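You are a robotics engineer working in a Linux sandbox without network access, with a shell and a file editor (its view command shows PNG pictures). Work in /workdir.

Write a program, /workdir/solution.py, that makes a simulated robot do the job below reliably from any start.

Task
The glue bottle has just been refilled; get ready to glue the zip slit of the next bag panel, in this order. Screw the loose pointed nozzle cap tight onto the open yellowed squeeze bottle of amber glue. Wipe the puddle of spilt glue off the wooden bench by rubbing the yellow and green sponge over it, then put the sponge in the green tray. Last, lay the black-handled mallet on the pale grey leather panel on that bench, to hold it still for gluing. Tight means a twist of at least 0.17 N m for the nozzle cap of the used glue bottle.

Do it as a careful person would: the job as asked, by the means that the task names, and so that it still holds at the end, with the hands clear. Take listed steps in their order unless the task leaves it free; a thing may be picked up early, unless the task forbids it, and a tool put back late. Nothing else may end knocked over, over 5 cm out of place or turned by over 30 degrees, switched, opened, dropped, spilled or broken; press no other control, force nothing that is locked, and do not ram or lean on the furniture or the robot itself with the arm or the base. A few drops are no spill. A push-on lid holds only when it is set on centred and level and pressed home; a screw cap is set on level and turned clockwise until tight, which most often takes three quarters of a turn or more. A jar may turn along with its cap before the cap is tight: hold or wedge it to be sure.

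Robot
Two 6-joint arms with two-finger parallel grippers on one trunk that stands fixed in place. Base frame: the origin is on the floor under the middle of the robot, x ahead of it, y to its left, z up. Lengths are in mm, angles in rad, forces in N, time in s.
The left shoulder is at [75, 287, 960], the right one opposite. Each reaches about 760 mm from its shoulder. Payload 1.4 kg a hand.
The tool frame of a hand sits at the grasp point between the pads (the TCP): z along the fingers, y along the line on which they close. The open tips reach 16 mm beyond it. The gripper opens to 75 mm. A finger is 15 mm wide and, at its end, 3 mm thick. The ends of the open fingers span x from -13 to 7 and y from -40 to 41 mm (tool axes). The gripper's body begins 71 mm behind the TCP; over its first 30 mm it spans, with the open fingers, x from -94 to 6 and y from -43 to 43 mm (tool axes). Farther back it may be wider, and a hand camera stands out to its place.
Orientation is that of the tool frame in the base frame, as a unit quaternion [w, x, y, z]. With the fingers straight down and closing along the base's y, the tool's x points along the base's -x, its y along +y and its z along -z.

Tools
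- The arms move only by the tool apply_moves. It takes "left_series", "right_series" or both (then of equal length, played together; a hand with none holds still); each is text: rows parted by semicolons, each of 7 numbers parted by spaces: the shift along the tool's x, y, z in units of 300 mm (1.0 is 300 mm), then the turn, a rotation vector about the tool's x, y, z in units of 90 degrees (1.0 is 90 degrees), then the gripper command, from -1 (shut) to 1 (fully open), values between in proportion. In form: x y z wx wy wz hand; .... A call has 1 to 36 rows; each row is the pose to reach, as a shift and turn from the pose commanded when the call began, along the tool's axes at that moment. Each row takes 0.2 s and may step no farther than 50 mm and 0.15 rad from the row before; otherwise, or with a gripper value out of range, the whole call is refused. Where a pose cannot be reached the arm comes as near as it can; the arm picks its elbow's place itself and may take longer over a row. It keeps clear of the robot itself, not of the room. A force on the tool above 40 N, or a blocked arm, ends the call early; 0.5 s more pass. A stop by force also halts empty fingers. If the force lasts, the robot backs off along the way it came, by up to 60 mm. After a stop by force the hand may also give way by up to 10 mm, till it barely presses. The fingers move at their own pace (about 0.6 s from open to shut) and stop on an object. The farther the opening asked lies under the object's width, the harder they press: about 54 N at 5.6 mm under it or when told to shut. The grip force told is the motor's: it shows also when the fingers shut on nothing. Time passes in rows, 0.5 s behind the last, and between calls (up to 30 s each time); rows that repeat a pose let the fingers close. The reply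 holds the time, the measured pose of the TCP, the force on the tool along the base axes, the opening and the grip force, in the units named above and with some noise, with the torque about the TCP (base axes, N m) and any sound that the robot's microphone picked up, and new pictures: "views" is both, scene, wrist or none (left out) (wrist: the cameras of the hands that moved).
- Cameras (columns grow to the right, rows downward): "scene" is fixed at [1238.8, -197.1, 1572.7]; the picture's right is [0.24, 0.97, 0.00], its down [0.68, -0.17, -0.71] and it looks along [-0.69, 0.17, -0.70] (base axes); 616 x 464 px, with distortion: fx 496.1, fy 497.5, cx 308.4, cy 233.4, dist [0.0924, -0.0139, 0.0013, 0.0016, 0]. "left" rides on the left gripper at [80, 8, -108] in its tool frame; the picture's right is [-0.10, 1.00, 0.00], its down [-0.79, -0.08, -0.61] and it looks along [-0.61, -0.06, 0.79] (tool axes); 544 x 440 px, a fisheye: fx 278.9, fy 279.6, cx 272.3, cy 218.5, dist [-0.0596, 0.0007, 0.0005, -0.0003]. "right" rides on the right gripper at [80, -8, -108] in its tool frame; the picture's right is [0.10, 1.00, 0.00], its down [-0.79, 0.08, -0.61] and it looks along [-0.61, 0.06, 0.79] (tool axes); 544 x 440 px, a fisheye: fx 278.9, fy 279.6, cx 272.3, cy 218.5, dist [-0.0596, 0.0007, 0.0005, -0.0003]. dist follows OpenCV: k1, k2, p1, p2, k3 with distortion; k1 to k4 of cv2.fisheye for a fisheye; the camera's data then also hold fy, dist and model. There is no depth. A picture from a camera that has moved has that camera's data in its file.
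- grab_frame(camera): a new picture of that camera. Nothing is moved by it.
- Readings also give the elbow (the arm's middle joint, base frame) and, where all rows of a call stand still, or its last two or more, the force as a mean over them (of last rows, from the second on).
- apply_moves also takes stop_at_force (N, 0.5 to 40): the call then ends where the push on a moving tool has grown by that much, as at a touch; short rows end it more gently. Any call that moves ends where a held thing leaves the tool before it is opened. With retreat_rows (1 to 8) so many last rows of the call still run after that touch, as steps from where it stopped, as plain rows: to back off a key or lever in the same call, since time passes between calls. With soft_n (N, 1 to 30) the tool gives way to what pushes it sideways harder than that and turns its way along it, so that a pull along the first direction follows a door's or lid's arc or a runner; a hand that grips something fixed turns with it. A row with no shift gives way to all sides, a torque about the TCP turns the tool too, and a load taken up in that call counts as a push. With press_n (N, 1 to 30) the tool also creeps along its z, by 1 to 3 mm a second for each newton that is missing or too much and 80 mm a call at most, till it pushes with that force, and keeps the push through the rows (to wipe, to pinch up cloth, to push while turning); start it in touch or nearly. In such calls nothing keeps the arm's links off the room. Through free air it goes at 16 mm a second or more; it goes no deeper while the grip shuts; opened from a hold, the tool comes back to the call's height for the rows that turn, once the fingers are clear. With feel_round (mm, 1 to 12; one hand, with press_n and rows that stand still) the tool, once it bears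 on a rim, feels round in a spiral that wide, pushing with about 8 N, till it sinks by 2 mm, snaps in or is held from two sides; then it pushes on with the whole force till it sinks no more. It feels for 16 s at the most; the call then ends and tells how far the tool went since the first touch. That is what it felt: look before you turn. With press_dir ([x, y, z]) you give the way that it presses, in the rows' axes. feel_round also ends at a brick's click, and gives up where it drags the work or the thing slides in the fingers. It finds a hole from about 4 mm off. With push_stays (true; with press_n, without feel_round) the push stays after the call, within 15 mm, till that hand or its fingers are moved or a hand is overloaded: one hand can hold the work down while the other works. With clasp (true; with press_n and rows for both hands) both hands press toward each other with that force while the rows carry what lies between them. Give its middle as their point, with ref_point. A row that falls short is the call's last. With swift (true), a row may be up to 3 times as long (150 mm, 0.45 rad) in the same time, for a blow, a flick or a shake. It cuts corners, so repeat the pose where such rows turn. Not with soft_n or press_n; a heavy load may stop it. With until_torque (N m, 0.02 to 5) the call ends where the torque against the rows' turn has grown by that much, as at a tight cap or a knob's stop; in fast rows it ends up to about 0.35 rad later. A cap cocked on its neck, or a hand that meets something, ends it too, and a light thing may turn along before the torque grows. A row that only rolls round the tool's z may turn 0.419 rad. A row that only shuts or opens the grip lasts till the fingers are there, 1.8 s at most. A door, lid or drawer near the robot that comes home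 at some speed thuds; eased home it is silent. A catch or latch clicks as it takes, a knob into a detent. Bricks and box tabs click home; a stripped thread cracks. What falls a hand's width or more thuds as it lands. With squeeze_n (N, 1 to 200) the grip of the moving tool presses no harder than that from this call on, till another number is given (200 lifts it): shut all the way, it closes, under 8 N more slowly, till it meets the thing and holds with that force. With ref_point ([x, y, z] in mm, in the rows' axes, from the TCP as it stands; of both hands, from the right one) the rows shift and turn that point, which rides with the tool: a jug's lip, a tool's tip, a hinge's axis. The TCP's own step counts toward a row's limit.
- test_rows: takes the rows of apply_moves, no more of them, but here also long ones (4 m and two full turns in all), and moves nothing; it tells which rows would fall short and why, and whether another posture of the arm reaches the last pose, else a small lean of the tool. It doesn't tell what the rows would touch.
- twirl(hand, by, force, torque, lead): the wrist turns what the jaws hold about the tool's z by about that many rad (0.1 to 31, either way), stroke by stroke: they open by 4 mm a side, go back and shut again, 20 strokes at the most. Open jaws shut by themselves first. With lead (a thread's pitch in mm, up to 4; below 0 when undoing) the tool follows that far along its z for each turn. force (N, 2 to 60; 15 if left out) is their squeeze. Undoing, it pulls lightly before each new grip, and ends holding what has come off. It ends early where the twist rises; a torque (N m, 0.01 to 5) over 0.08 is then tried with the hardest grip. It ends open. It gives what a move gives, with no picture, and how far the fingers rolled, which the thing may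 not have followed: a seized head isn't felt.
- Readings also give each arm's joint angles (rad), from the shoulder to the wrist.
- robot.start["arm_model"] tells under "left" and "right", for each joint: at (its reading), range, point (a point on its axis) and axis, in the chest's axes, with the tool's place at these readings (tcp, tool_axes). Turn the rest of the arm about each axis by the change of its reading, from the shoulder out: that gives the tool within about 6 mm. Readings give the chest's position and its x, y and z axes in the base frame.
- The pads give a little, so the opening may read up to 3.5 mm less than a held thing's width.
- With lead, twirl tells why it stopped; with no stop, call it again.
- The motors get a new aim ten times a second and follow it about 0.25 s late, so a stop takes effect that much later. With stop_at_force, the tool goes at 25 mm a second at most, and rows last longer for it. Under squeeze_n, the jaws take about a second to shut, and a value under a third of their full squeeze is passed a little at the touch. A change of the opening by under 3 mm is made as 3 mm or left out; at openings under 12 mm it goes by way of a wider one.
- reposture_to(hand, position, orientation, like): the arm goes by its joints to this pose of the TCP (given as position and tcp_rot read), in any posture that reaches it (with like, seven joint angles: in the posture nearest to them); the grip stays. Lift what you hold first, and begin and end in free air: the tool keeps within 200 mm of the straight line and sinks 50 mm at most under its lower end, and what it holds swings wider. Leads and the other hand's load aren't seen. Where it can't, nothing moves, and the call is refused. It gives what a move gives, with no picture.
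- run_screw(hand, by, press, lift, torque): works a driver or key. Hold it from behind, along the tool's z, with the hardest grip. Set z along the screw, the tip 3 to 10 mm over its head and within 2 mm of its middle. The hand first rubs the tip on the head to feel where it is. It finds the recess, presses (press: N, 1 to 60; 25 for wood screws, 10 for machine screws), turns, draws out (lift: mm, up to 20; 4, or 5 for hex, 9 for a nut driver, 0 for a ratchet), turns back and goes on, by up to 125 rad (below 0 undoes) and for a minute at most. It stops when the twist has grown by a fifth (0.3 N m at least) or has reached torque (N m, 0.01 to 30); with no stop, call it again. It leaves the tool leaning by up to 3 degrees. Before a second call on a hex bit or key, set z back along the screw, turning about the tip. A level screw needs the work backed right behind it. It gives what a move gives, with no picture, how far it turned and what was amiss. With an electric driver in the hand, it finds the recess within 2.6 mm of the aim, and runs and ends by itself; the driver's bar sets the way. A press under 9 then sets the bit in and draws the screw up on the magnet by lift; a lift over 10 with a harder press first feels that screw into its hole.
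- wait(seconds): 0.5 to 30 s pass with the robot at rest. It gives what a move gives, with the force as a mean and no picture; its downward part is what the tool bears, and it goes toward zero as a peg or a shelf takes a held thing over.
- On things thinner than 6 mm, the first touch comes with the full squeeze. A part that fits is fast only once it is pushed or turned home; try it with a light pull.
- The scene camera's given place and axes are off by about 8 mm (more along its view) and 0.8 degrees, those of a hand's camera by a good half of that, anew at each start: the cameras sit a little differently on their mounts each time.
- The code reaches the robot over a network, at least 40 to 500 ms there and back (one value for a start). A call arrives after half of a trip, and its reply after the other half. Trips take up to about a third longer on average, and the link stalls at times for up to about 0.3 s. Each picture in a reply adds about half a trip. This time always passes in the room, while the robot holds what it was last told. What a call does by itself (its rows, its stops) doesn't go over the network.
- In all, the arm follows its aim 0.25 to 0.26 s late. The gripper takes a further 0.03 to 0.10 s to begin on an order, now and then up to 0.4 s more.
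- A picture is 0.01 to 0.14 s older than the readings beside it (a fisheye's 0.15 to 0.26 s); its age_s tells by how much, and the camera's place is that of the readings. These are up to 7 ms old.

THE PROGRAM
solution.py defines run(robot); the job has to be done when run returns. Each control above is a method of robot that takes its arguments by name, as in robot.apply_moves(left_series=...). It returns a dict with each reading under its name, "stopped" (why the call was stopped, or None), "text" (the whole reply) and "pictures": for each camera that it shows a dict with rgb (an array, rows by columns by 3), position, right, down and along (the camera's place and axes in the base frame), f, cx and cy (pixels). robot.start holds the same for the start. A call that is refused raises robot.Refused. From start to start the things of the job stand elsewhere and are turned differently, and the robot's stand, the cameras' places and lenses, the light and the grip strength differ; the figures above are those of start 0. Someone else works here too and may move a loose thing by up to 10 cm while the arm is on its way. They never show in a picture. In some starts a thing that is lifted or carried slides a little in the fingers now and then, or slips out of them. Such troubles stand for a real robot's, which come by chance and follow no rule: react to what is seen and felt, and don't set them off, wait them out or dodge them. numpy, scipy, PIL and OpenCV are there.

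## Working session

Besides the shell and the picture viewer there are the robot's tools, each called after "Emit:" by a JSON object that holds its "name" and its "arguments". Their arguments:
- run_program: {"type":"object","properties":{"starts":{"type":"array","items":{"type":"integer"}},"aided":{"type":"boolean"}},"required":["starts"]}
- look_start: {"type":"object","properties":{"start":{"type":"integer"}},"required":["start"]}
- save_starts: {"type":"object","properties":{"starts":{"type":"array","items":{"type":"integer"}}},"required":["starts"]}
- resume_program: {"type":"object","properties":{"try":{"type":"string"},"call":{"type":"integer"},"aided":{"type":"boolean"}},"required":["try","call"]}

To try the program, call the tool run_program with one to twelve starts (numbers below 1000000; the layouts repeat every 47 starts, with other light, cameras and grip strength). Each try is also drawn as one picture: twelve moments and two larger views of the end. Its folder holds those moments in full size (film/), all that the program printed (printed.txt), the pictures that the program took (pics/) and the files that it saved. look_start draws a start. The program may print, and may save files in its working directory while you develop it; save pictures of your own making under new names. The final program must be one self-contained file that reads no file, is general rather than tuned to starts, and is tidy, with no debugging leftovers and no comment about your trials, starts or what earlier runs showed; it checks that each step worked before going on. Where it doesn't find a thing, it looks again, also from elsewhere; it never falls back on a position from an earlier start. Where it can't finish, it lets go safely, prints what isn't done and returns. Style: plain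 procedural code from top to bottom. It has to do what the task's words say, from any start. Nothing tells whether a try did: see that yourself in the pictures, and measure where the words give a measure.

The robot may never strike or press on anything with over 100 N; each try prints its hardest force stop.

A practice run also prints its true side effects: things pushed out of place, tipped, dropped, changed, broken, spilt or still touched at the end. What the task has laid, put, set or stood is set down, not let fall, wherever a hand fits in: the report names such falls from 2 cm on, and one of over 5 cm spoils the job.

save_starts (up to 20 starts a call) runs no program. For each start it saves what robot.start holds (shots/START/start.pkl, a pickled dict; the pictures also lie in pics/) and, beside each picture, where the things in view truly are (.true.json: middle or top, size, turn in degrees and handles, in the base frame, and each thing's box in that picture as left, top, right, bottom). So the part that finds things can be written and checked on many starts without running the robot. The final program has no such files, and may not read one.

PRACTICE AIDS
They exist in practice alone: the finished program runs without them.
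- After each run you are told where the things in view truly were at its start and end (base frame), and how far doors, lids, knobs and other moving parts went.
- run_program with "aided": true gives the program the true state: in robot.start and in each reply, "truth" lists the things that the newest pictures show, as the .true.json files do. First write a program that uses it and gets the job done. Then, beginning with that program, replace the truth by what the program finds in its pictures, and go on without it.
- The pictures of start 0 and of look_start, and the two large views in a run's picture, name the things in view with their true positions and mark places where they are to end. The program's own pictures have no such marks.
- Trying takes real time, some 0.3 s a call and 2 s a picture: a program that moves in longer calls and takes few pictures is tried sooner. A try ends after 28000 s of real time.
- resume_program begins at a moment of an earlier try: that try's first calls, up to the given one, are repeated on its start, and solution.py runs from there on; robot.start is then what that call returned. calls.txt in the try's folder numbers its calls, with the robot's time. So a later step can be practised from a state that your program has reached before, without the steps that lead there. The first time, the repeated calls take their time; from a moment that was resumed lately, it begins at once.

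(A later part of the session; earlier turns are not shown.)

```bash
cd /workdir && ls && wc -l src/*.py && cat src/f_plan.py
```

```text
__pycache__
build.sh
old
pics
runs
shots
solution.py
src
start0
tmp
   313 src/a_core.py
    97 src/b_body.py
   130 src/c_move.py
   154 src/d_look.py
    30 src/dev.py
    69 src/devrun.py
   350 src/e_find.py
    22 src/exp.py
    47 src/exp_cap.py
    23 src/exp_head.py
    62 src/exp_twist.py
   351 src/f_plan.py
   548 src/g_steps.py
    33 src/hook1.py
    25 src/hook2.py
    24 src/hook3.py
    25 src/hook4.py
     6 src/hook5.py
     3 src/hook6.py
     3 src/hook7.py
  2315 total


# ---------------------------------------------------------------- choosing grasps and places

TURNING_LEANS = (-22, -11, 0, 12, 24, 32, 40)      # of the hand that screws the cap down, in degrees
WORK_WIDTH = 1160                  # of the stretch of bench before the robot on which things may be slid


def make_place(xy, yaw=0.0, base=0.0, cost=0.0):
    return SimpleNamespace(xy=np.array(xy, float), yaw=yaw, base=base, cost=cost)


def make_grasp(name, spot, R, width, floor, cost=0.0, firmness=1.0):
    """A tool pose in a thing's own frame: pads round the spot, tips floor mm over its foot when open to width."""
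    tips = np.array([(x, y, 16) for x in (-13, 7) for y in (-width / 2, width / 2)]) @ R.T
    along = (spot[2] - floor + tips[:, 2].min() + 3 * R[2, 0]) / R[2, 2]
    return SimpleNamespace(name=name, p=spot - R @ [-3, 0, along], R=R, width=width, firmness=firmness, deep=False,
                           cost=cost)


def tilted(yaw, lean, roll=0):
    """Hand axes from degrees: leaning along the hand's body, and rolled sideways about that line."""
    return turn(np.radians(roll) * np.r_[heading(np.radians(yaw)), 0]) @ hand_axes(np.radians(yaw), np.radians(lean))


def raised(p, R, height):
    """A pose raised by height. A leaning hand also draws back as it rises, which keeps it within reach."""
    return p + height * UP - max(0, height - 20) * R[:, 2] * [1, 1, 0] * (R[2, 2] > -0.95), R


def pose_for(grasp, place, height=0.0):
    """The tool's pose with the grasped thing at a place, or raised over it."""
    Z = about_up(place.yaw)
    return raised(at(place.xy, place.base) + Z @ grasp.p, Z @ grasp.R, height)


def facing(grasp, xy, yaw, base=0.0, cost=0.0):
    """The place for a held thing at which the hand's body points toward yaw."""
    return make_place(xy, yaw - direction(-grasp.R[:, 0]), base, cost)


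def cheapest(options, extra_cost):
    """The option with the least sum of its own cost and a further one that takes time to work out, and that sum."""
    best, least = None, np.inf
    for option in sorted(options, key=lambda option: option.cost):
        if option.cost >= least:
            break
        cost = option.cost + extra_cost(option)
        if cost < least:
            best, least = option, cost
    return best, least


def tightness(gap):
    """What a small clearance costs."""
    return max(0.0, 22 - gap) / 5 if gap > 5 else np.inf


def descent_cost(arm, grasp, place, load, onto):
    """What the narrowest gap on the way down to a place costs, and an arm that is stretched nearly straight there."""
    q = joints_for(arm, *pose_for(grasp, place, 20))
    if q is None:
        return np.inf
    poses = [pose_for(grasp, place, height) for height in (70, 45, 20, 0)]
    gap = room(arm, poses, hand_balls(arm, grasp.width, load), (grasp.name, "bench", onto))
    return tightness(gap) + np.interp(q[2], (0.38, 0.56, 0.68), (14, 6, 0))


def pick_cost(arm, grasp, place):
    """What it costs to take a thing at a place; a grasp that was tried in vain costs more."""
    failures = sum(old.name == grasp.name and np.allclose(old.R, grasp.R, atol=0.05) for old in world.tried)
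    return 2 * failures + descent_cost(arm, grasp, place, None, "panel" if place.base else None)


def put_cost(arm, grasp, place, onto):
    return descent_cost(arm, grasp, place, grasp, onto)


def cap_grasps(arm, leans):
    toward = np.degrees(bearing(arm, known("cap").xy))
    return [make_grasp("cap", np.array([0, 0, 10]), tilted(toward + skew, lean), 46, 2, abs(skew) / 40)
            for skew in sorted(range(-105, 106, 15), key=abs) for lean in leans]


def turning_grasp(lean):
    """A grasp on the screwed-on cap, high enough that the fingertips do not wedge on the bottle's shoulder."""
    return make_grasp("cap", np.array([0, 0, 10]), tilted(0, lean), 46, 5.5 - abs(lean) / 20)


def twin_bodies(arm, q, hand, press=0.0):
    """The arm's balls where they truly are, and where the robot's own collision check has them by its commands."""
    return body_balls(arm, q, hand), body_balls(arm, q + give(arm, q, -press * UP) - arm.bias, hand)


def bodies_round_cap(arm, lean):
    """The yaws at which the hand could turn the cap, clockwise, each with the arm's bodies or None if out of reach."""
    grasp, hand, bottle = turning_grasp(lean), hand_balls(arm, 40), known("bottle")
    bodies = []
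    for yaw in bearing(arm, bottle.xy) + np.radians(np.arange(100, -130, -7.5)):
        low, high = (joints_for(arm, *pose_for(grasp, make_place(bottle.xy, yaw, CAP_FOOT), h)) for h in (0, 34))
        bodies.append((yaw, None if low is None or high is None else twin_bodies(arm, low, hand, 5)))
    return bodies


def best_stroke(bodies_by_lean, others):
    """The cost, the hand's lean, the first yaw and the sweep of the best clockwise stroke beside the other arm."""
    strokes = [(np.inf, 0, 0.0, 0.0)]
    for lean, bodies in bodies_by_lean.items():
        gaps = [min(gap_between(ours, theirs[theirs[:, 4] == 0]) for ours, theirs in zip(twin, others))
                if twin and gap_between(twin[0], others[0]) > 5 else -np.inf for _, twin in bodies]
        for i, j in itertools.combinations(range(len(bodies)), 2):
            sweep = bodies[i][0] - bodies[j][0]
            if sweep > 0.3:
                cost = abs(lean) / 12 + 2 / sweep + max(0, 14 - min(gaps[i:j + 1])) / 3
                strokes.append((cost, lean, bodies[i][0], sweep))
    return min(strokes)


def best_hold(left, right):
    """A grasp round the bottle's body, from the side, that leaves the other hand room to turn the cap."""
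    bottle = known("bottle")
    bodies = {lean: bodies_round_cap(right, lean) for lean in TURNING_LEANS}
    toward = np.degrees(bearing(left, bottle.xy))
    grasps = [SimpleNamespace(name="bottle", p=[0, 0, 80] - R @ [0, 0, 15], R=R, width=75, cost=abs(skew) / 40)
              for skew in range(-40, 41, 10) for R in [tilted(toward + skew, 78)]]

    def extra_cost(grasp):
        cost = pick_cost(left, grasp, bottle)
        if cost < np.inf:
            q = joints_for(left, *pose_for(grasp, bottle))
            cost += best_stroke(bodies, twin_bodies(left, q, hand_balls(left, 62)))[0]
        return cost

    return cheapest(grasps, extra_cost)[0]


def sponge_lifts():
    return [make_grasp("sponge", np.array([0, 0, 20]), tilted(yaw, lean), 75, 10, abs(lean - 24) / 12)
            for yaw, lean in itertools.product((0, 180), (12, 20, 28, 36, 44))]


def sponge_slides():
    """Grasps that may roll sideways for more reach. They squeeze lightly, or the higher finger would ride up."""
    return [make_grasp("sponge", np.array([0, 0, 20]), tilted(yaw, lean, roll), 75, 3,
                       abs(lean - 24) / 12 + abs(roll) / 10, firmness=0.35)
            for yaw, lean, roll in itertools.product((0, 180), (12, 20, 28, 36), (0, -12, 12, -18, 18))]


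def wiping_room(arm, grasp, places, heights):
    return room(arm, [pose_for(grasp, place, height) for place in places for height in heights],
                hand_balls(arm, 40, grasp), ("bench",))


def wiping_starts(arm, grasp, yaw):
    """Places for the sponge that together cover the glue, as far as there is room, and the share they cover."""
    glue = spin(world.glue[::len(world.glue) // 300 + 1], -yaw)
    spots = lattice(glue.mean(0), np.ptp(glue, axis=0) / 2 + 40, 5.0).reshape(-1, 2)
    depth = -outside(glue - spots[:, None], BLOCKS["sponge"])[..., 0]
    outer = np.linalg.norm(glue - glue.mean(0), axis=1) ** 4 + 20 ** 4        # the strokes cross the inner glue anyway
    gains = np.tanh(depth.clip(0) / 7) * outer / outer.sum()                  # the sponge soaks up less near its rim
    share, places = 0.0, []
    while gains.sum(1).max() > 0.025:
        best = gains.sum(1).argmax()
        place = facing(grasp, spin(spots[best], yaw), yaw)
        if all(wiping_room(arm, grasp, [place], [height]) > 6 for height in (0, 35, 70)):
            places.append(place)
            share += gains[best].sum()
            gains = (gains - gains[best]).clip(0)
        gains[best] = 0
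    return places, share


def best_wipe(arm, grasp):
    """The starting places that cover most of the glue, those nearest the bottle first, and the share they cover."""
    best, most = [], 0.0
    for skew in (0, -20, 20, -40, 40, -60, 60):
        places, share = wiping_starts(arm, grasp, bearing(arm, world.glue.mean(0)) + np.radians(skew))
        if share > most + 0.01:
            best, most = places, share
        if most > 0.95:
            break
    return sorted(best, key=lambda place: np.linalg.norm(place.xy - known("bottle").xy)), most


def stroke_from(arm, grasp, start):
    """The other end of a rubbing stroke: over the middle of the puddle, where there is room."""
    ends = [make_place(start.xy + length * heading(angle), start.yaw)
            for length in (70, 50, 30, 15) for angle in np.radians(np.arange(0, 360, 20))]
    for end in ends:
        end.cost = (np.linalg.norm(end.xy - world.puddle.mean(0)) - 2 * np.linalg.norm(end.xy - start.xy)) / 15

    def way_cost(end):
        return tightness(wiping_room(arm, grasp, [make_place((start.xy + end.xy) / 2, end.yaw), end], [0]))

    return cheapest(ends, way_cost)[0]


def best_lookout(arm, xy):
    """The pose from which the hand's camera shows most of these places on the bench, past the hand and its load."""
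    hand, toward = own_balls(arm), bearing(arm, xy.mean(0))
    centres = hand[:, :3] - arm.lens_p
    ahead = np.linalg.norm(centres, axis=1) > hand[:, 3] + 30
    tangents = np.sqrt((centres[ahead] ** 2).sum(1) - (hand[ahead, 3] + 3) ** 2)
    options = []
    for back, skew, lean in itertools.product(range(0, 301, 50), range(-75, 76, 25), (0, 12, 24)):
        p = at(xy.mean(0) - back * heading(toward), 235)
        R = hand_axes(toward + np.radians(skew), np.radians(lean), toward)
        rays = unit((at(xy, 0) - p) @ R - arm.lens_p)
        shown = (rays @ arm.lens_R[:, 2] > 0.72) & (rays @ centres[ahead].T < tangents).all(1)
        options.append(SimpleNamespace(pose=(p, R), cost=20 * (1 - shown.mean()) + back / 120 + abs(skew) / 75))
    best = cheapest(options, lambda option: tightness(room(arm, [option.pose], hand)))[0]
    if not best:
        raise Trouble(f"the {arm.name} hand finds no place to look from")
    return best.pose


def best_spot_in_tray(arm, grasp):
    tray = known("tray")
    spots = [facing(grasp, tray.xy, bearing(arm, tray.xy) + np.radians(skew), TRAY_FLOOR, abs(skew) / 30)
             for skew in range(-90, 91, 15)]
    return cheapest(spots, lambda spot: put_cost(arm, grasp, spot, "tray"))


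def shaft_grasps(spots, leans, leeway):
    """Grasps along the mallet that keep the fingers off its head and the camera off its handle.

    Each leeway mm from its centre of mass costs 1.
    """
    grasps, mallet = [], SimpleNamespace(name="mallet", xy=np.zeros(2), yaw=0.0, base=-BENCH)
    for s, yaw, lean, roll in itertools.product(spots, (0, 180), leans, (0, -14, 14)):
        grasp = make_grasp("mallet", np.array([s, 0, 14.5]), tilted(yaw, lean, roll), 44 - abs(roll) / 2, 3,
                           lean / 30 + abs(roll) / 6 + abs(s + 52) / leeway)
        balls = bare_hand(-1, 44).copy()
        balls[:, :3] = balls[:, :3] @ grasp.R.T + grasp.p
        off_head = (np.hypot(balls[:, 0] + 109, balls[:, 2] - 15.5) - balls[:, 3]).min() - 15.5
        if off_head > 1.5 and gap_to(balls[balls[:, 4] == 0], mallet) > 7:
            grasps.append(grasp)
    return grasps


def head_grasps(leans, cost):
    """Grasps round the nearer half of the mallet's head."""
    return [make_grasp("mallet", np.array([-109, -24 * side, 15.5]), tilted(90 * side, lean, roll),
                       54 - abs(roll) / 2, 3, cost + lean / 30 + abs(roll) / 8)
            for side, lean, roll in itertools.product((-1, 1), leans, (0, -14, 14))]


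def mallet_lifts():
    """The mallet lies so low that the pads only get well round it with both fingertips down on the bench."""
    grasps = shaft_grasps((-35, -52, -60), (12, 20, 28, 35, 41, 46), 12) + head_grasps((16, 25, 33, 40, 46), 3)
    for grasp in grasps:
        grasp.deep, grasp.cost = True, grasp.cost + 16 * abs(grasp.R[2, 1])
    return grasps


def mallet_slides():
    """Ways to slide the mallet: held anywhere along it or by its head, or with shut fingers hooked over the head."""
    grasps = shaft_grasps((-63, -45, 10, 50, 95), (12, 26, 38, 47), 80) + head_grasps((16, 28, 39, 48), 1)
    for side, yaw, lean in itertools.product((-22, 22), (0, -25, 25, -45, 45), (46, 52, 58)):
        R = tilted(yaw, lean)
        grasps.append(SimpleNamespace(name="mallet", p=[-92, side, 24] - R @ [7, 0, 16], R=R, width=0,
                                      firmness=1.0, deep=False, cost=3 + lean / 30 + abs(yaw) / 30))
    return grasps


def overhang(mallet):
    """How far the ends of the mallet's head or the middle of its grip lie outside the panel."""
    return beyond("panel", mallet.xy + spin([(-109, -40), (-109, 40), (50, 0)], mallet.yaw)).max()


def rests_on_panel():
    """Places for the mallet on the panel: best along it, with head and handle on it, on the near side of its slit."""
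    panel = known("panel")
    near = heading(wrapped(panel.yaw + np.pi / 2, np.pi) + np.pi)
    rests = []
    for skew, along, shift, flip in itertools.product(range(-32, 33, 8), (10, 20, 30, 40), range(-20, 41, 10),
                                                      (0, np.pi)):
        yaw = panel.yaw + flip + np.radians(skew)
        rest = make_place(panel.xy + along * heading(yaw) + shift * near, yaw, PANEL_TOP)
        rest.cost = abs(skew) / 16 + abs(shift - 10) / 20 + abs(along - 30) / 30 + max(0, overhang(rest) + 16) / 4
        rests.append(rest)
    return [rest for rest in rests if overhang(rest) < 20]


def best_rest(arm, grasp, rests):
    return cheapest(rests, lambda rest: put_cost(arm, grasp, rest, "panel"))


def footprint(name, place):
    corners = [(x + u * length, y + v * width) for x, y, length, width, _, _ in BLOCKS[name]
               for u in (-1, 1) for v in (-1, 1)]
    return place.xy + spin(corners, place.yaw)


def best_lift(arm, lifts, place):
    """The best of the lifts for a thing at a place, and how much more it costs than the best one would anywhere."""
    lift, cost = cheapest(lifts, lambda grasp: pick_cost(arm, grasp, place))
    return lift, cost - min(grasp.cost for grasp in lifts)


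def best_slide(arm, lifts, slides):
    """Search a grid of places for the least sliding, with new grasps if need be, after which a lift can take the thing.

    Gives the first slide's grasp and the places along its way, or None if lifting it where it lies is no worse.
    """
    limit = 2 * best_lift(arm, lifts, known(lifts[0].name))[1]
    thing = world.things.pop(lifts[0].name)
    hands = [hand_balls(arm, grasp.width, grasp) for grasp in slides]
    turns = (-1, 0, 1) if SYMMETRY[thing.name] else [0]
    moves = [(move, np.linalg.norm(move)) for move in itertools.product((-1, 0, 1), (-1, 0, 1), turns) if any(move)]
    front = MAP_X[np.argmax((world.weight > 0).mean(1) > 0.25)] + 10
    side = max(WORK_WIDTH / 2, np.abs(footprint(thing.name, thing)[:, 1]).max() + 10)

    @functools.cache
    def place_at(cell):
        place = make_place(thing.xy + 40 * np.array(cell[:2]), thing.yaw + np.radians(20) * cell[2], thing.base)
        x, y = footprint(thing.name, place).T
        allowed = x.min() > front and np.abs(y).max() < side and max(map(abs, cell[:2])) < 5
        return place if allowed or cell == (0, 0, 0) else None

    LOOSE, LIFTED = -1, -2
    queue = [(grasp.cost + pick_cost(arm, grasp, thing), k, (0, 0, 0), ()) for k, grasp in enumerate(slides)]
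    heapq.heapify(queue)
    done, found = {(LOOSE, (0, 0, 0))}, None
    while queue and queue[0][0] < limit and len(done) < 150000 and not found:
        cost, hold, cell, way = heapq.heappop(queue)
        if (hold, cell) in done or not place_at(cell):
            continue
        done.add((hold, cell))
        place, way = place_at(cell), way + ((hold, cell),)
        if hold == LIFTED:
            first = itertools.takewhile(lambda state: state[0] != LOOSE, way)
            found = slides[way[0][0]], [place_at(cell) for _, cell in first]
            nexts = []
        elif hold == LOOSE:
            nexts = [(2 * best_lift(arm, lifts, place)[1], LIFTED, cell)]
            nexts += [(5 + grasp.cost, k, cell) for k, grasp in enumerate(slides)]
        else:
            grasp = slides[hold]
            gap = room(arm, [pose_for(grasp, place)], hands[hold], ("bench", "panel" if thing.base else None))
            if gap < 8:
                continue
            back = -unit(spin(grasp.R[:, 2], place.yaw))
            nexts = [(tightness(gap) / 2, LOOSE, cell)]
            nexts += [(far + tightness(gap) / 4, hold, tuple(a + b for a, b in zip(cell, move))) for move, far in moves
                      if grasp.width or (not move[2] and back @ move[:2] > 0.75 * far)]
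        for more, *state in nexts:
            if tuple(state) not in done:
                heapq.heappush(queue, (cost + more, *state, way))
    world.things[thing.name] = thing
    return found
```

```bash
cd /workdir && cat src/g_steps.py
```

```text
# ---------------------------------------------------------------- taking and putting

# The squeeze in N for each thing, and the least and most opening in mm that tell it is properly held.
GRIPS = {"cap": (60, 27.5, 34), "bottle": (20, 50, 68), "sponge": (15, 22, 62), "mallet": (200, 9, 34)}
BOTTLE_WEIGHT, MALLET_WEIGHT = 2.0, 4.0
TIGHT = 0.28                       # N m beyond the wrist's friction: the 0.17 asked for and a margin for noise


def look_both(arm):
    """Views from the hand's camera and the scene's; from the hand's alone if it cannot be located."""
    view = look(arm)
    return [view, look_from_scene()] if view.located else [view]


def look_for(arm, *names):
    """Look for these things again. Tells how much has changed round the hand, in mm."""
    return check_on(names, look_both(arm))


def lower(arm, grasp, place, heights):
    """Steer down over a place, unless something stops the hand. Tells by how many mm the tool ends over its goal."""
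    before = np.inf
    for height in heights:
        steer(arm, *pose_for(grasp, place, height))
        above = tool_pose(arm)[0][2] - pose_for(grasp, place, height)[0][2]
        if above > max(8, before + 3):
            break
        before = above
    return tool_pose(arm)[0][2] - pose_for(grasp, place)[0][2]


def rise(arm, height=70):
    """Draw the hand straight up out of where it is, as far as the arm reaches."""
    poses = [raised(*tool_pose(arm), h) for h in (8, 20, 32, 45, 70) if h <= height]
    poses = list(itertools.takewhile(lambda pose: joints_for(arm, *pose, 0.02) is not None, poses))
    if poses:
        drive(arm, poses)


def holds(arm, name):
    return GRIPS[name][1] <= opening(arm) <= GRIPS[name][2]


def shut_on(arm, grasp):
    """Close the fingers on a thing, which from then on counts as part of the hand, held as the hand really stands."""
    set_grip(arm, 0, grasp.firmness * GRIPS[grasp.name][0])
    thing, (p, R) = world.things.pop(grasp.name), tool_pose(arm)
    foot, tilt = (at(thing.xy, thing.base) - p) @ R, rotvec(pose_for(grasp, thing)[1].T @ R)[1]
    foot[1] = -grasp.p @ grasp.R[:, 1]
    arm.load, arm.source = copy.copy(grasp), thing
    arm.load.R = grasp.R @ turn([0, tilt, 0])
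    arm.load.p = -arm.load.R @ foot
    if grasp.width and not holds(arm, grasp.name):
        let_go(arm, thing)
        raise Trouble(f"the fingers did not close properly on the {grasp.name}")


def reach_for(arm, grasp):
    """Bring the open fingers round a thing, looking again on the way down. Tells False if it lies otherwise."""
    name, thing = grasp.name, known(grasp.name)
    cost = pick_cost(arm, grasp, thing)
    set_grip(arm, grasp.width)
    travel(arm, *pose_for(grasp, thing, 70))
    if look_for(arm, name) > 25 or pick_cost(arm, grasp, thing) > cost + 3:
        return False
    lower(arm, grasp, thing, (55, 42))
    if look_for(arm, name) > 15:
        rise(arm, 32)
        return False
    if lower(arm, grasp, thing, (30, 20, 10, 4, 0, 0)) > (4 if name == "cap" else 6):
        raise Trouble(f"the fingers met something on the way down to the {name}")
    if grasp.deep:
        drive(arm, [pose_for(grasp, thing, -4)], press=1)
    return True


def take(arm, name, choose):
    """Grasp a thing as choose() says. A grasp that goes wrong is noted, so that another is preferred next time."""
    for _ in range(4):
        grasp = choose()
        if not grasp:
            raise Trouble(f"the {arm.name} hand has no way to grasp the {name}")
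        try:
            if reach_for(arm, grasp):
                return shut_on(arm, grasp)
        except Trouble:
            world.tried.append(grasp)
            raise
    raise Trouble(f"the {name} does not stay where it was seen")


def held_place(arm):
    """Where the held thing is, going by the tool's pose."""
    p, R = tool_pose(arm)
    Z = R @ arm.load.R.T
    foot = p - Z @ arm.load.p
    return make_place(foot[:2], direction(Z[:, 0]), foot[2] - BENCH)


def let_go(arm, place):
    """Open the fingers on a thing that stands at a place."""
    grasp, arm.load, arm.burden = arm.load, None, 0.0
    yaw = place.yaw if SYMMETRY[grasp.name] else 0.0
    world.things[grasp.name] = SimpleNamespace(name=grasp.name, xy=place.xy, yaw=yaw, base=place.base)
    set_grip(arm, grasp.width)


def check_hold(arm):
    if not holds(arm, arm.load.name):
        raise Trouble(f"the {arm.load.name} has slipped in the fingers")


def set_down(arm, place):
    """Lower the held thing from over a place till it rests there, let go and draw back."""
    heights = [height for height in (50, 35) if height < held_place(arm).base - place.base] + [20, 10, 4, 1]
    lower(arm, arm.load, place, heights)
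    arm.burden = 0.0
    drive(arm, [pose_for(arm.load, place)], press=1)           # this also levels a load that hangs askew
    now = held_place(arm)
    if now.base > place.base + 20:
        raise Trouble(f"the {arm.load.name} met something on the way down")
    let_go(arm, make_place(now.xy, now.yaw, place.base))
    rise(arm)


def carry_over(arm, onto, choose, height=70):
    """Bring the held thing over the place that choose() gives on another thing, which may get moved meanwhile."""
    for _ in range(4):
        place = choose()
        if not place:
            raise Trouble(f"the {arm.load.name} cannot be brought to the {onto}")
        travel(arm, *pose_for(arm.load, place, height))
        check_hold(arm)
        if look_for(arm, onto) < 15:
            return choose() or place
    raise Trouble(f"the {onto} does not stay where it was seen")


def slide(arm, places):
    """Slide the held thing over the bench through these places, and leave it there."""
    grasp = arm.load
    poses = [pose_for(grasp, place) for place in places]
    drive(arm, [pose for a, b in zip(poses, poses[1:]) for pose in between(a, b, 14)], press=1, rub=2, step=14)
    steer(arm, *poses[-1])
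    now = held_place(arm)
    let_go(arm, make_place(now.xy, now.yaw, places[-1].base))
    rise(arm)
    look_for(arm, grasp.name)


def pick_up(arm, lifts, slides):
    """Take a thing by the best of the lifts, after sliding it over the bench if none is good where it lies."""
    name, plan = lifts[0].name, SimpleNamespace(way=None)

    def choose():
        lift, excess = best_lift(arm, lifts, known(name))
        bearable = 20 if known(name).base else 4.5          # a slide on the panel might drag it along
        found = excess > bearable and best_slide(arm, lifts, slides)
        grasp, plan.way = found or (lift, None)
        return grasp

    for _ in range(5):
        take(arm, name, choose)
        if not plan.way:
            return
        slide(arm, plan.way)
    raise Trouble(f"the {name} could not be slid to where it can be lifted")


def usable(grasps, later_cost):
    """The grasps that can go on to do what is needed, with the cost of that added."""
    for grasp in grasps:
        grasp.cost += later_cost(grasp)
    least = min(grasp.cost for grasp in grasps)
    if least == np.inf:
        raise Trouble("no grasp reaches the place where the thing is needed")
    return [grasp for grasp in grasps if grasp.cost < least + 12]


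# ---------------------------------------------------------------- the cap

def cap_in_hand(arm, view):
    """Where a view from the hand shows the held cap's foot, in the tool's frame."""
    p, R = view.p - view.R @ arm.lens_R.T @ arm.lens_p, view.R @ arm.lens_R.T
    frame, view = R @ arm.load.R.T, copy.copy(view)
    view.free = np.ones_like(view.light)
    return (fit_round([view], CAP, p - frame @ arm.load.p, 6, frame, frame.T[:2])[0] - p) @ R


def check_cap_on(views):
    if not cap_on_bottle(views):
        raise Trouble("the cap is not seen on the bottle")


def centre_on_cap(views):
    """Refine the capped bottle's place by the cap's outline. Tells the cap's height."""
    check_cap_on(views)
    foot = fit_round(views, CAP, at(known("bottle").xy, CAP_FOOT + 3), 8, ways=np.eye(3))[0]
    known("bottle").xy = known("cap").xy = foot[:2]
    return foot[2] - BENCH


def cap_stroke(arm, leans):
    """The hand's lean, its first yaw and the sweep of the best stroke for turning the cap on the bottle."""
    other = other_arm(arm)
    cost, lean, first, sweep = best_stroke({lean: bodies_round_cap(arm, lean) for lean in leans},
                                           twin_bodies(other, true_joints(other), own_balls(other)))
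    if cost == np.inf:
        raise Trouble("there is no room to turn the cap")
    return lean, first, sweep


def find_neck(arm, place):
    """Lower the held cap over the neck, trying a little aside if it lands on the rim. Tells how high it sits."""
    middle = place.xy
    for aside in ((0, 0), (-2, 0), (2, 0), (0, 2), (0, -2), (-4, 0), (4, 0)):
        place.xy = middle + spin(aside, direction(-tool_pose(arm)[1][:, 0]))
        seat = lower(arm, arm.load, place, (22, 18, 15, 12, 8, 4, 2))
        if seat < 9:
            return seat
        drive(arm, [pose_for(arm.load, place, 22)])
    raise Trouble("the cap did not go over the neck")


def set_cap_on(arm):
    """Put the cap on the bottle's neck and give it a first turn."""
    lean = cap_stroke(arm, (14, 24, 32))[0]
    pick_up(arm, cap_grasps(arm, [lean]), cap_grasps(arm, (-12, 0, 14, 30, 45)))
    grasp = arm.load
    gripped = cap_in_hand(arm, snap(arm))
    grasp.p = (grasp.p - grasp.R @ gripped) / 2
    rise(arm)

    def check_grasp(view):
        check_hold(arm)
        if np.linalg.norm(cap_in_hand(arm, view) - gripped) > 2.5:
            raise Trouble("the cap has slid in the fingers")

    def neck():
        return facing(grasp, known("bottle").xy, cap_stroke(arm, [lean])[1], CAP_FOOT)

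    aim = carry_over(arm, "bottle", neck, 34)
    lower(arm, grasp, aim, (30, 26))
    view = look(arm)
    check_grasp(view)
    if refind("bottle", [view]) > 2:                 # one view alone can mistake the clear bottle's outline
        refind("bottle", [view, look_from_scene()])
    start, sweep = neck(), min(3.3, cap_stroke(arm, [lean])[2])
    if np.linalg.norm(start.xy - aim.xy) > 8:
        raise Trouble("the bottle has moved")
    seat = find_neck(arm, start)
    check_grasp(snap(arm))
    turns = [make_place(start.xy, start.yaw - angle, CAP_FOOT + seat) for angle in np.arange(0, sweep, 0.1)]
    drive(arm, [pose_for(grasp, turns[0])], press=12)
    drive(arm, [pose_for(grasp, place) for place in turns[1:]], press=12)
    drive(arm, [pose_for(grasp, turns[-1], -1)])
    let_go(arm, make_place(start.xy, 0, CAP_FOOT))
    world.screwed = sweep
    rise(arm, 45)


def look_at_bottle(arm, yaw):
    """Views of the bottle, with the hand aslant before it so that no finger hides the cap."""
    R = hand_axes(yaw, np.radians(50))
    spots = [at(known("bottle").xy - back * heading(yaw), 190) for back in (150, 190, 230, 270)]
    travel(arm, next((p for p in spots if joints_for(arm, p, R) is not None), spots[-1]), R)
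    return look_both(arm)


def hold_bottle(arm, other):
    """Grasp the bottle's body from the side. The camera sees no bench from there, so it looks from above first."""
    bottle = known("bottle")
    set_grip(arm, 75)
    for _ in range(4):
        grasp = best_hold(arm, other)
        if not grasp:
            raise Trouble("the left hand has no way to hold the bottle")
        views = look_at_bottle(arm, direction(grasp.R[:, 2]))
        if check_on(["bottle"], views) < 15:
            break
    known("cap").base = centre_on_cap(views)
    travel(arm, *pose_for(grasp, bottle, 70))
    lower(arm, grasp, bottle, (55, 42))
    centre_on_cap([sort_pixels(snap(arm)), look_from_scene()])
    world.tried.append(grasp)
    if lower(arm, grasp, bottle, (30, 20, 12, 5, 0, 0)) > 6:
        raise Trouble("the fingers met something on the way down to the bottle")
    set_grip(arm, 0, GRIPS["bottle"][0])
    if not holds(arm, "bottle"):
        raise Trouble("the fingers did not close properly on the bottle")


def read_twist(arm):
    """The torque against a clockwise turn, as the motors tell it."""
    return world.read[arm.name + "_torque"][2]


def screw_down(arm):
    """Turn the cap on the held bottle, stroke by stroke, till it resists with TIGHT in two grips running."""
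    lean, first, sweep = cap_stroke(arm, TURNING_LEANS)
    grasp, sweep, cap = turning_grasp(lean), min(sweep, 1.7), known("cap")

    def pose(angle, height=0.0):
        return pose_for(grasp, make_place(cap.xy, first - angle, CAP_FOOT), height)

    def swing(start, end, press=0.0):
        drive(arm, [pose(a) for a in np.linspace(start, end, 2 + int(abs(end - start) / 0.11))[1:]], press)

    def regrip(start, end):
        drive(arm, [pose(start)])
        set_grip(arm, 40)
        swing(start, end)
        steer(arm, *pose(end))
        if abs(tool_pose(arm)[0][2] - pose(end)[0][2]) > 2.5:
            steer(arm, *pose(end))
        set_grip(arm, 0, GRIPS["cap"][0])
        if not holds(arm, "cap"):
            raise Trouble("the fingers did not close properly on the cap")

    set_grip(arm, grasp.width)
    travel(arm, *pose(0, 34))
    fit_upright(cap, look_both(arm), 8)
    if lower(arm, grasp, make_place(cap.xy, first, CAP_FOOT), (34, 24, 14, 6, 0, 0)) > 6:
        raise Trouble("the fingers met something on the way down to the cap")
    twists = []
    for start in np.arange(4) * sweep / 4:          # an empty stroke shows the wrist's own friction
        swing(start, start + sweep / 4)
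        twists.append(read_twist(arm))
    angle, turned, firm_grips = sweep, 0.0, 0
    while firm_grips < 2:
        if turned > 4 * np.pi:
            raise Trouble("the cap turns without getting tight")
        regrip(angle, 0)
        angle, firm = 0.0, False
        while angle < sweep - 0.04 and not firm:
            lately = max(twists[-3:]) - np.median(twists)
            step = min(0.3 if lately < 0.07 else 0.12 if lately < 0.15 else 0.05, 0.1 + turned, sweep - angle)
            swing(angle, angle + step, press=5)
            angle, turned, world.screwed = angle + step, turned + step, world.screwed + step
            twists.append(read_twist(arm))
            firm = twists[-1] - np.percentile(twists, 40) > TIGHT
        firm_grips = firm_grips + 1 if firm else 0
    if world.screwed < 2 * np.pi:
        while world.screwed > -1:
            regrip(angle, sweep)
            swing(sweep, 0)
            angle, world.screwed = 0.0, world.screwed - sweep
        world.screwed = 0.0
        raise Trouble("the cap jammed too early and has been undone")
    drive(arm, [tool_pose(arm)])
    set_grip(arm, grasp.width)
    rise(arm, 32)


def shift_off_puddle(arm):
    """Set the held bottle a little aside if it stands so close to the glue that it is in the sponge's way."""
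    bottle, (p, R) = known("bottle"), tool_pose(arm)
    if world.puddle is None or cdist([bottle.xy], world.puddle).min() > 44:
        return
    others = [thing for thing in world.things.values() if thing.name not in ("bottle", "cap")]
    for skew in np.radians((0, -25, 25, -50, 50)):
        shift = np.r_[28 * heading(direction(bottle.xy - world.puddle.mean(0)) + skew), 0]
        foot = np.array([[*at(bottle.xy, 0) + shift, 32]])
        hand_gap = room(arm, [(p + shift, R)], own_balls(arm), ("bottle", "cap"))
        if hand_gap > 8 and all(gap_to(foot, thing) > 8 for thing in others):
            arm.burden = BOTTLE_WEIGHT
            drive(arm, [(p + 4 * UP, R)] + [(p + part * shift + 8 * UP, R) for part in (0, 0.3, 0.7, 1)])
            steer(arm, p + shift + 4 * UP, R)
            steer(arm, p + shift + UP, R)
            arm.burden = 0.0
            drive(arm, [(p + shift, R)], press=1)
            bottle.xy = known("cap").xy = bottle.xy + (tool_pose(arm)[0] - p)[:2]
            return


def tighten_cap():
    """Set the cap on with the right hand, and screw it down while the left one holds the bottle."""
    left, right = world.arms["left"], world.arms["right"]
    if not capped():
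        set_cap_on(right)
    go_to_lookout(right)
    hold_bottle(left, right)
    screw_down(right)
    go_to_lookout(right)
    shift_off_puddle(left)
    set_grip(left, 75)
    rise(left)
    views = look_at_bottle(left, direction(tool_pose(left)[1][:, 2]))
    refind("bottle", views)
    check_cap_on(views)


# ---------------------------------------------------------------- the spill and the sponge

def hold_sponge(arm, later_cost):
    if not arm.load:
        pick_up(arm, usable(sponge_lifts(), later_cost), sponge_slides())
        rise(arm)
        check_hold(arm)


def rub(arm, starts):
    """Press the sponge down at each of these places and rub it inward and back, so that no glue is pushed outward."""
    grasp = arm.load
    for start in starts:
        travel(arm, *pose_for(grasp, start, 70))
        check_hold(arm)
        if start is starts[0] and look_for(arm) > 10:
            return
        if lower(arm, grasp, start, (45, 30, 18, 8, 0)) > 15:
            raise Trouble("the sponge met something on the way down")
        end = stroke_from(arm, grasp, start) or start
        here, there = pose_for(grasp, start), pose_for(grasp, end)
        drive(arm, [here] * 3, press=4)
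        drive(arm, between(here, there, 6) + between(there, here, 6) + between(here, there, 6), press=4, rub=2)
        rise(arm, 45)


def glue_left(arm):
    """The places in and round the puddle at which the hand's camera or the scene's shows glue."""
    xy = lattice(world.puddle.mean(0), 130, 2.0).reshape(-1, 2)
    xy = xy[cdist(xy, world.puddle[::7]).min(1) < 45]
    travel(arm, *best_lookout(arm, xy[::23]))
    view = look(arm)
    go_to_lookout(arm)
    left = xy[np.any([glue_shown([view], xy) > 0.1 for view in [view] * view.located + [look_from_scene()]], 0)]
    return left[(cdist(left, left) < 4.5).sum(1) > 4]


def wipe_spill():
    """Rub the sponge over the glue till the cameras show none, or only a trace that it cannot get at."""
    arm = world.arms["left"]
    if world.puddle is None:
        raise Trouble("the puddle has not been found")
    shares = {}

    def later_cost(grasp):
        lean = round(grasp.R[2, 2], 2)
        if lean not in shares:
            shares[lean] = best_wipe(arm, grasp)[1]
        return 40 * (1 - shares[lean]) + best_spot_in_tray(arm, grasp)[1]

    for rounds_left in range(5, -1, -1):
        world.glue = glue_left(arm)
        if not len(world.glue) or not rounds_left:
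            break
        hold_sponge(arm, later_cost)
        starts, share = best_wipe(arm, arm.load)
        if share < 0.15:
            break
        rub(arm, starts)
    if len(world.glue) > 0.08 * len(world.puddle):
        raise Trouble("some glue is still on the bench")
    if len(world.glue):
        print(f"A trace of glue, about {4 * len(world.glue)} square mm, could not be wiped up.")


def sponge_in_tray(views):
    """Whether any of the views shows the sponge's yellow foam inside the green tray."""
    xy = known("tray").xy + spin(lattice(0, 66, 2.0), known("tray").yaw)
    return any((votes([view], "foam", xy, 14) > 0.3).sum() > 80 for view in views)


def store_sponge():
    """Set the sponge down in the middle of the tray."""
    arm = world.arms["left"]
    if arm.load or "sponge" in world.things:
        hold_sponge(arm, lambda grasp: best_spot_in_tray(arm, grasp)[1])
        set_down(arm, carry_over(arm, "tray", lambda: best_spot_in_tray(arm, arm.load)[0]))
    views = [look(arm), look_from_scene()]
    go_to_lookout(arm)
    world.things.pop("sponge", None)
    if not sponge_in_tray(views + [look(arm)]):
        raise Trouble("the sponge is not in the tray")


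# ---------------------------------------------------------------- the mallet

def lay_mallet():
    """Lay the mallet along the panel. Over the panel it is kept low, so that it cannot fall far onto the leather."""
    arm = world.arms["right"]
    rests = rests_on_panel()
    pick_up(arm, usable(mallet_lifts(), lambda grasp: best_rest(arm, grasp, rests)[1]), mallet_slides())
    arm.burden = MALLET_WEIGHT
    rise(arm, 32 if arm.source.base else 70)
    check_hold(arm)
    set_down(arm, carry_over(arm, "panel", lambda: best_rest(arm, arm.load, rests_on_panel())[0], 32))
    go_to_lookout(arm, 1)
    views = [look(arm), look_from_scene()]
    go_to_lookout(arm)
    check_on(["mallet"], views)
    if overhang(known("mallet")) > 12:
        raise Trouble("the mallet does not lie fully on the panel")


# ---------------------------------------------------------------- the job

def free_hand(arm):
    """Put back what the hand still holds, open it and draw it clear."""
    if arm.load and opening(arm) < 5:
        arm.load, arm.burden = None, 0.0
    if arm.load:
        rise(arm, 20)
        travel(arm, *pose_for(arm.load, arm.source, 70))
        set_down(arm, arm.source)
    else:
        set_grip(arm, max(46, arm.spread))
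        rise(arm, 45)
    go_to_lookout(arm)


def free_hands():
    """Free both hands; one that cannot be freed at once gets more turns after the other."""
    waiting = [world.arms["right"], world.arms["left"]] * 3
    while waiting:
        arm = waiting.pop(0)
        with contextlib.suppress(Trouble, world.robot.Refused):
            free_hand(arm)
            waiting = [other for other in waiting if other is not arm]


def attempt(step):
    """Do a step. If it goes wrong, free the hands, look where everything is now and begin it again."""
    for tries_left in range(4, -1, -1):
        try:
            return step()
        except (Trouble, world.robot.Refused) as trouble:
            print(f"{trouble}; " + ("trying again" if tries_left else "giving up"))
            free_hands()
            if not tries_left:
                raise
            look_round()


def run(robot):
    set_up(robot)
    steps = [(tighten_cap, "screwing the cap tight"), (wipe_spill, "wiping up the glue"),
             (store_sponge, "putting the sponge in the tray"), (lay_mallet, "laying the mallet on the panel")]
    try:
        attempt(lambda: take_stock(survey()))
        while steps:
            attempt(steps[0][0])
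            steps.pop(0)
        print("Done: cap tight, spill wiped, sponge in the tray, mallet on the panel.")
    except (Trouble, robot.Refused) as trouble:
        print(f"Stopped because {trouble}. Not done: {', '.join(text for _, text in steps)}.")
```

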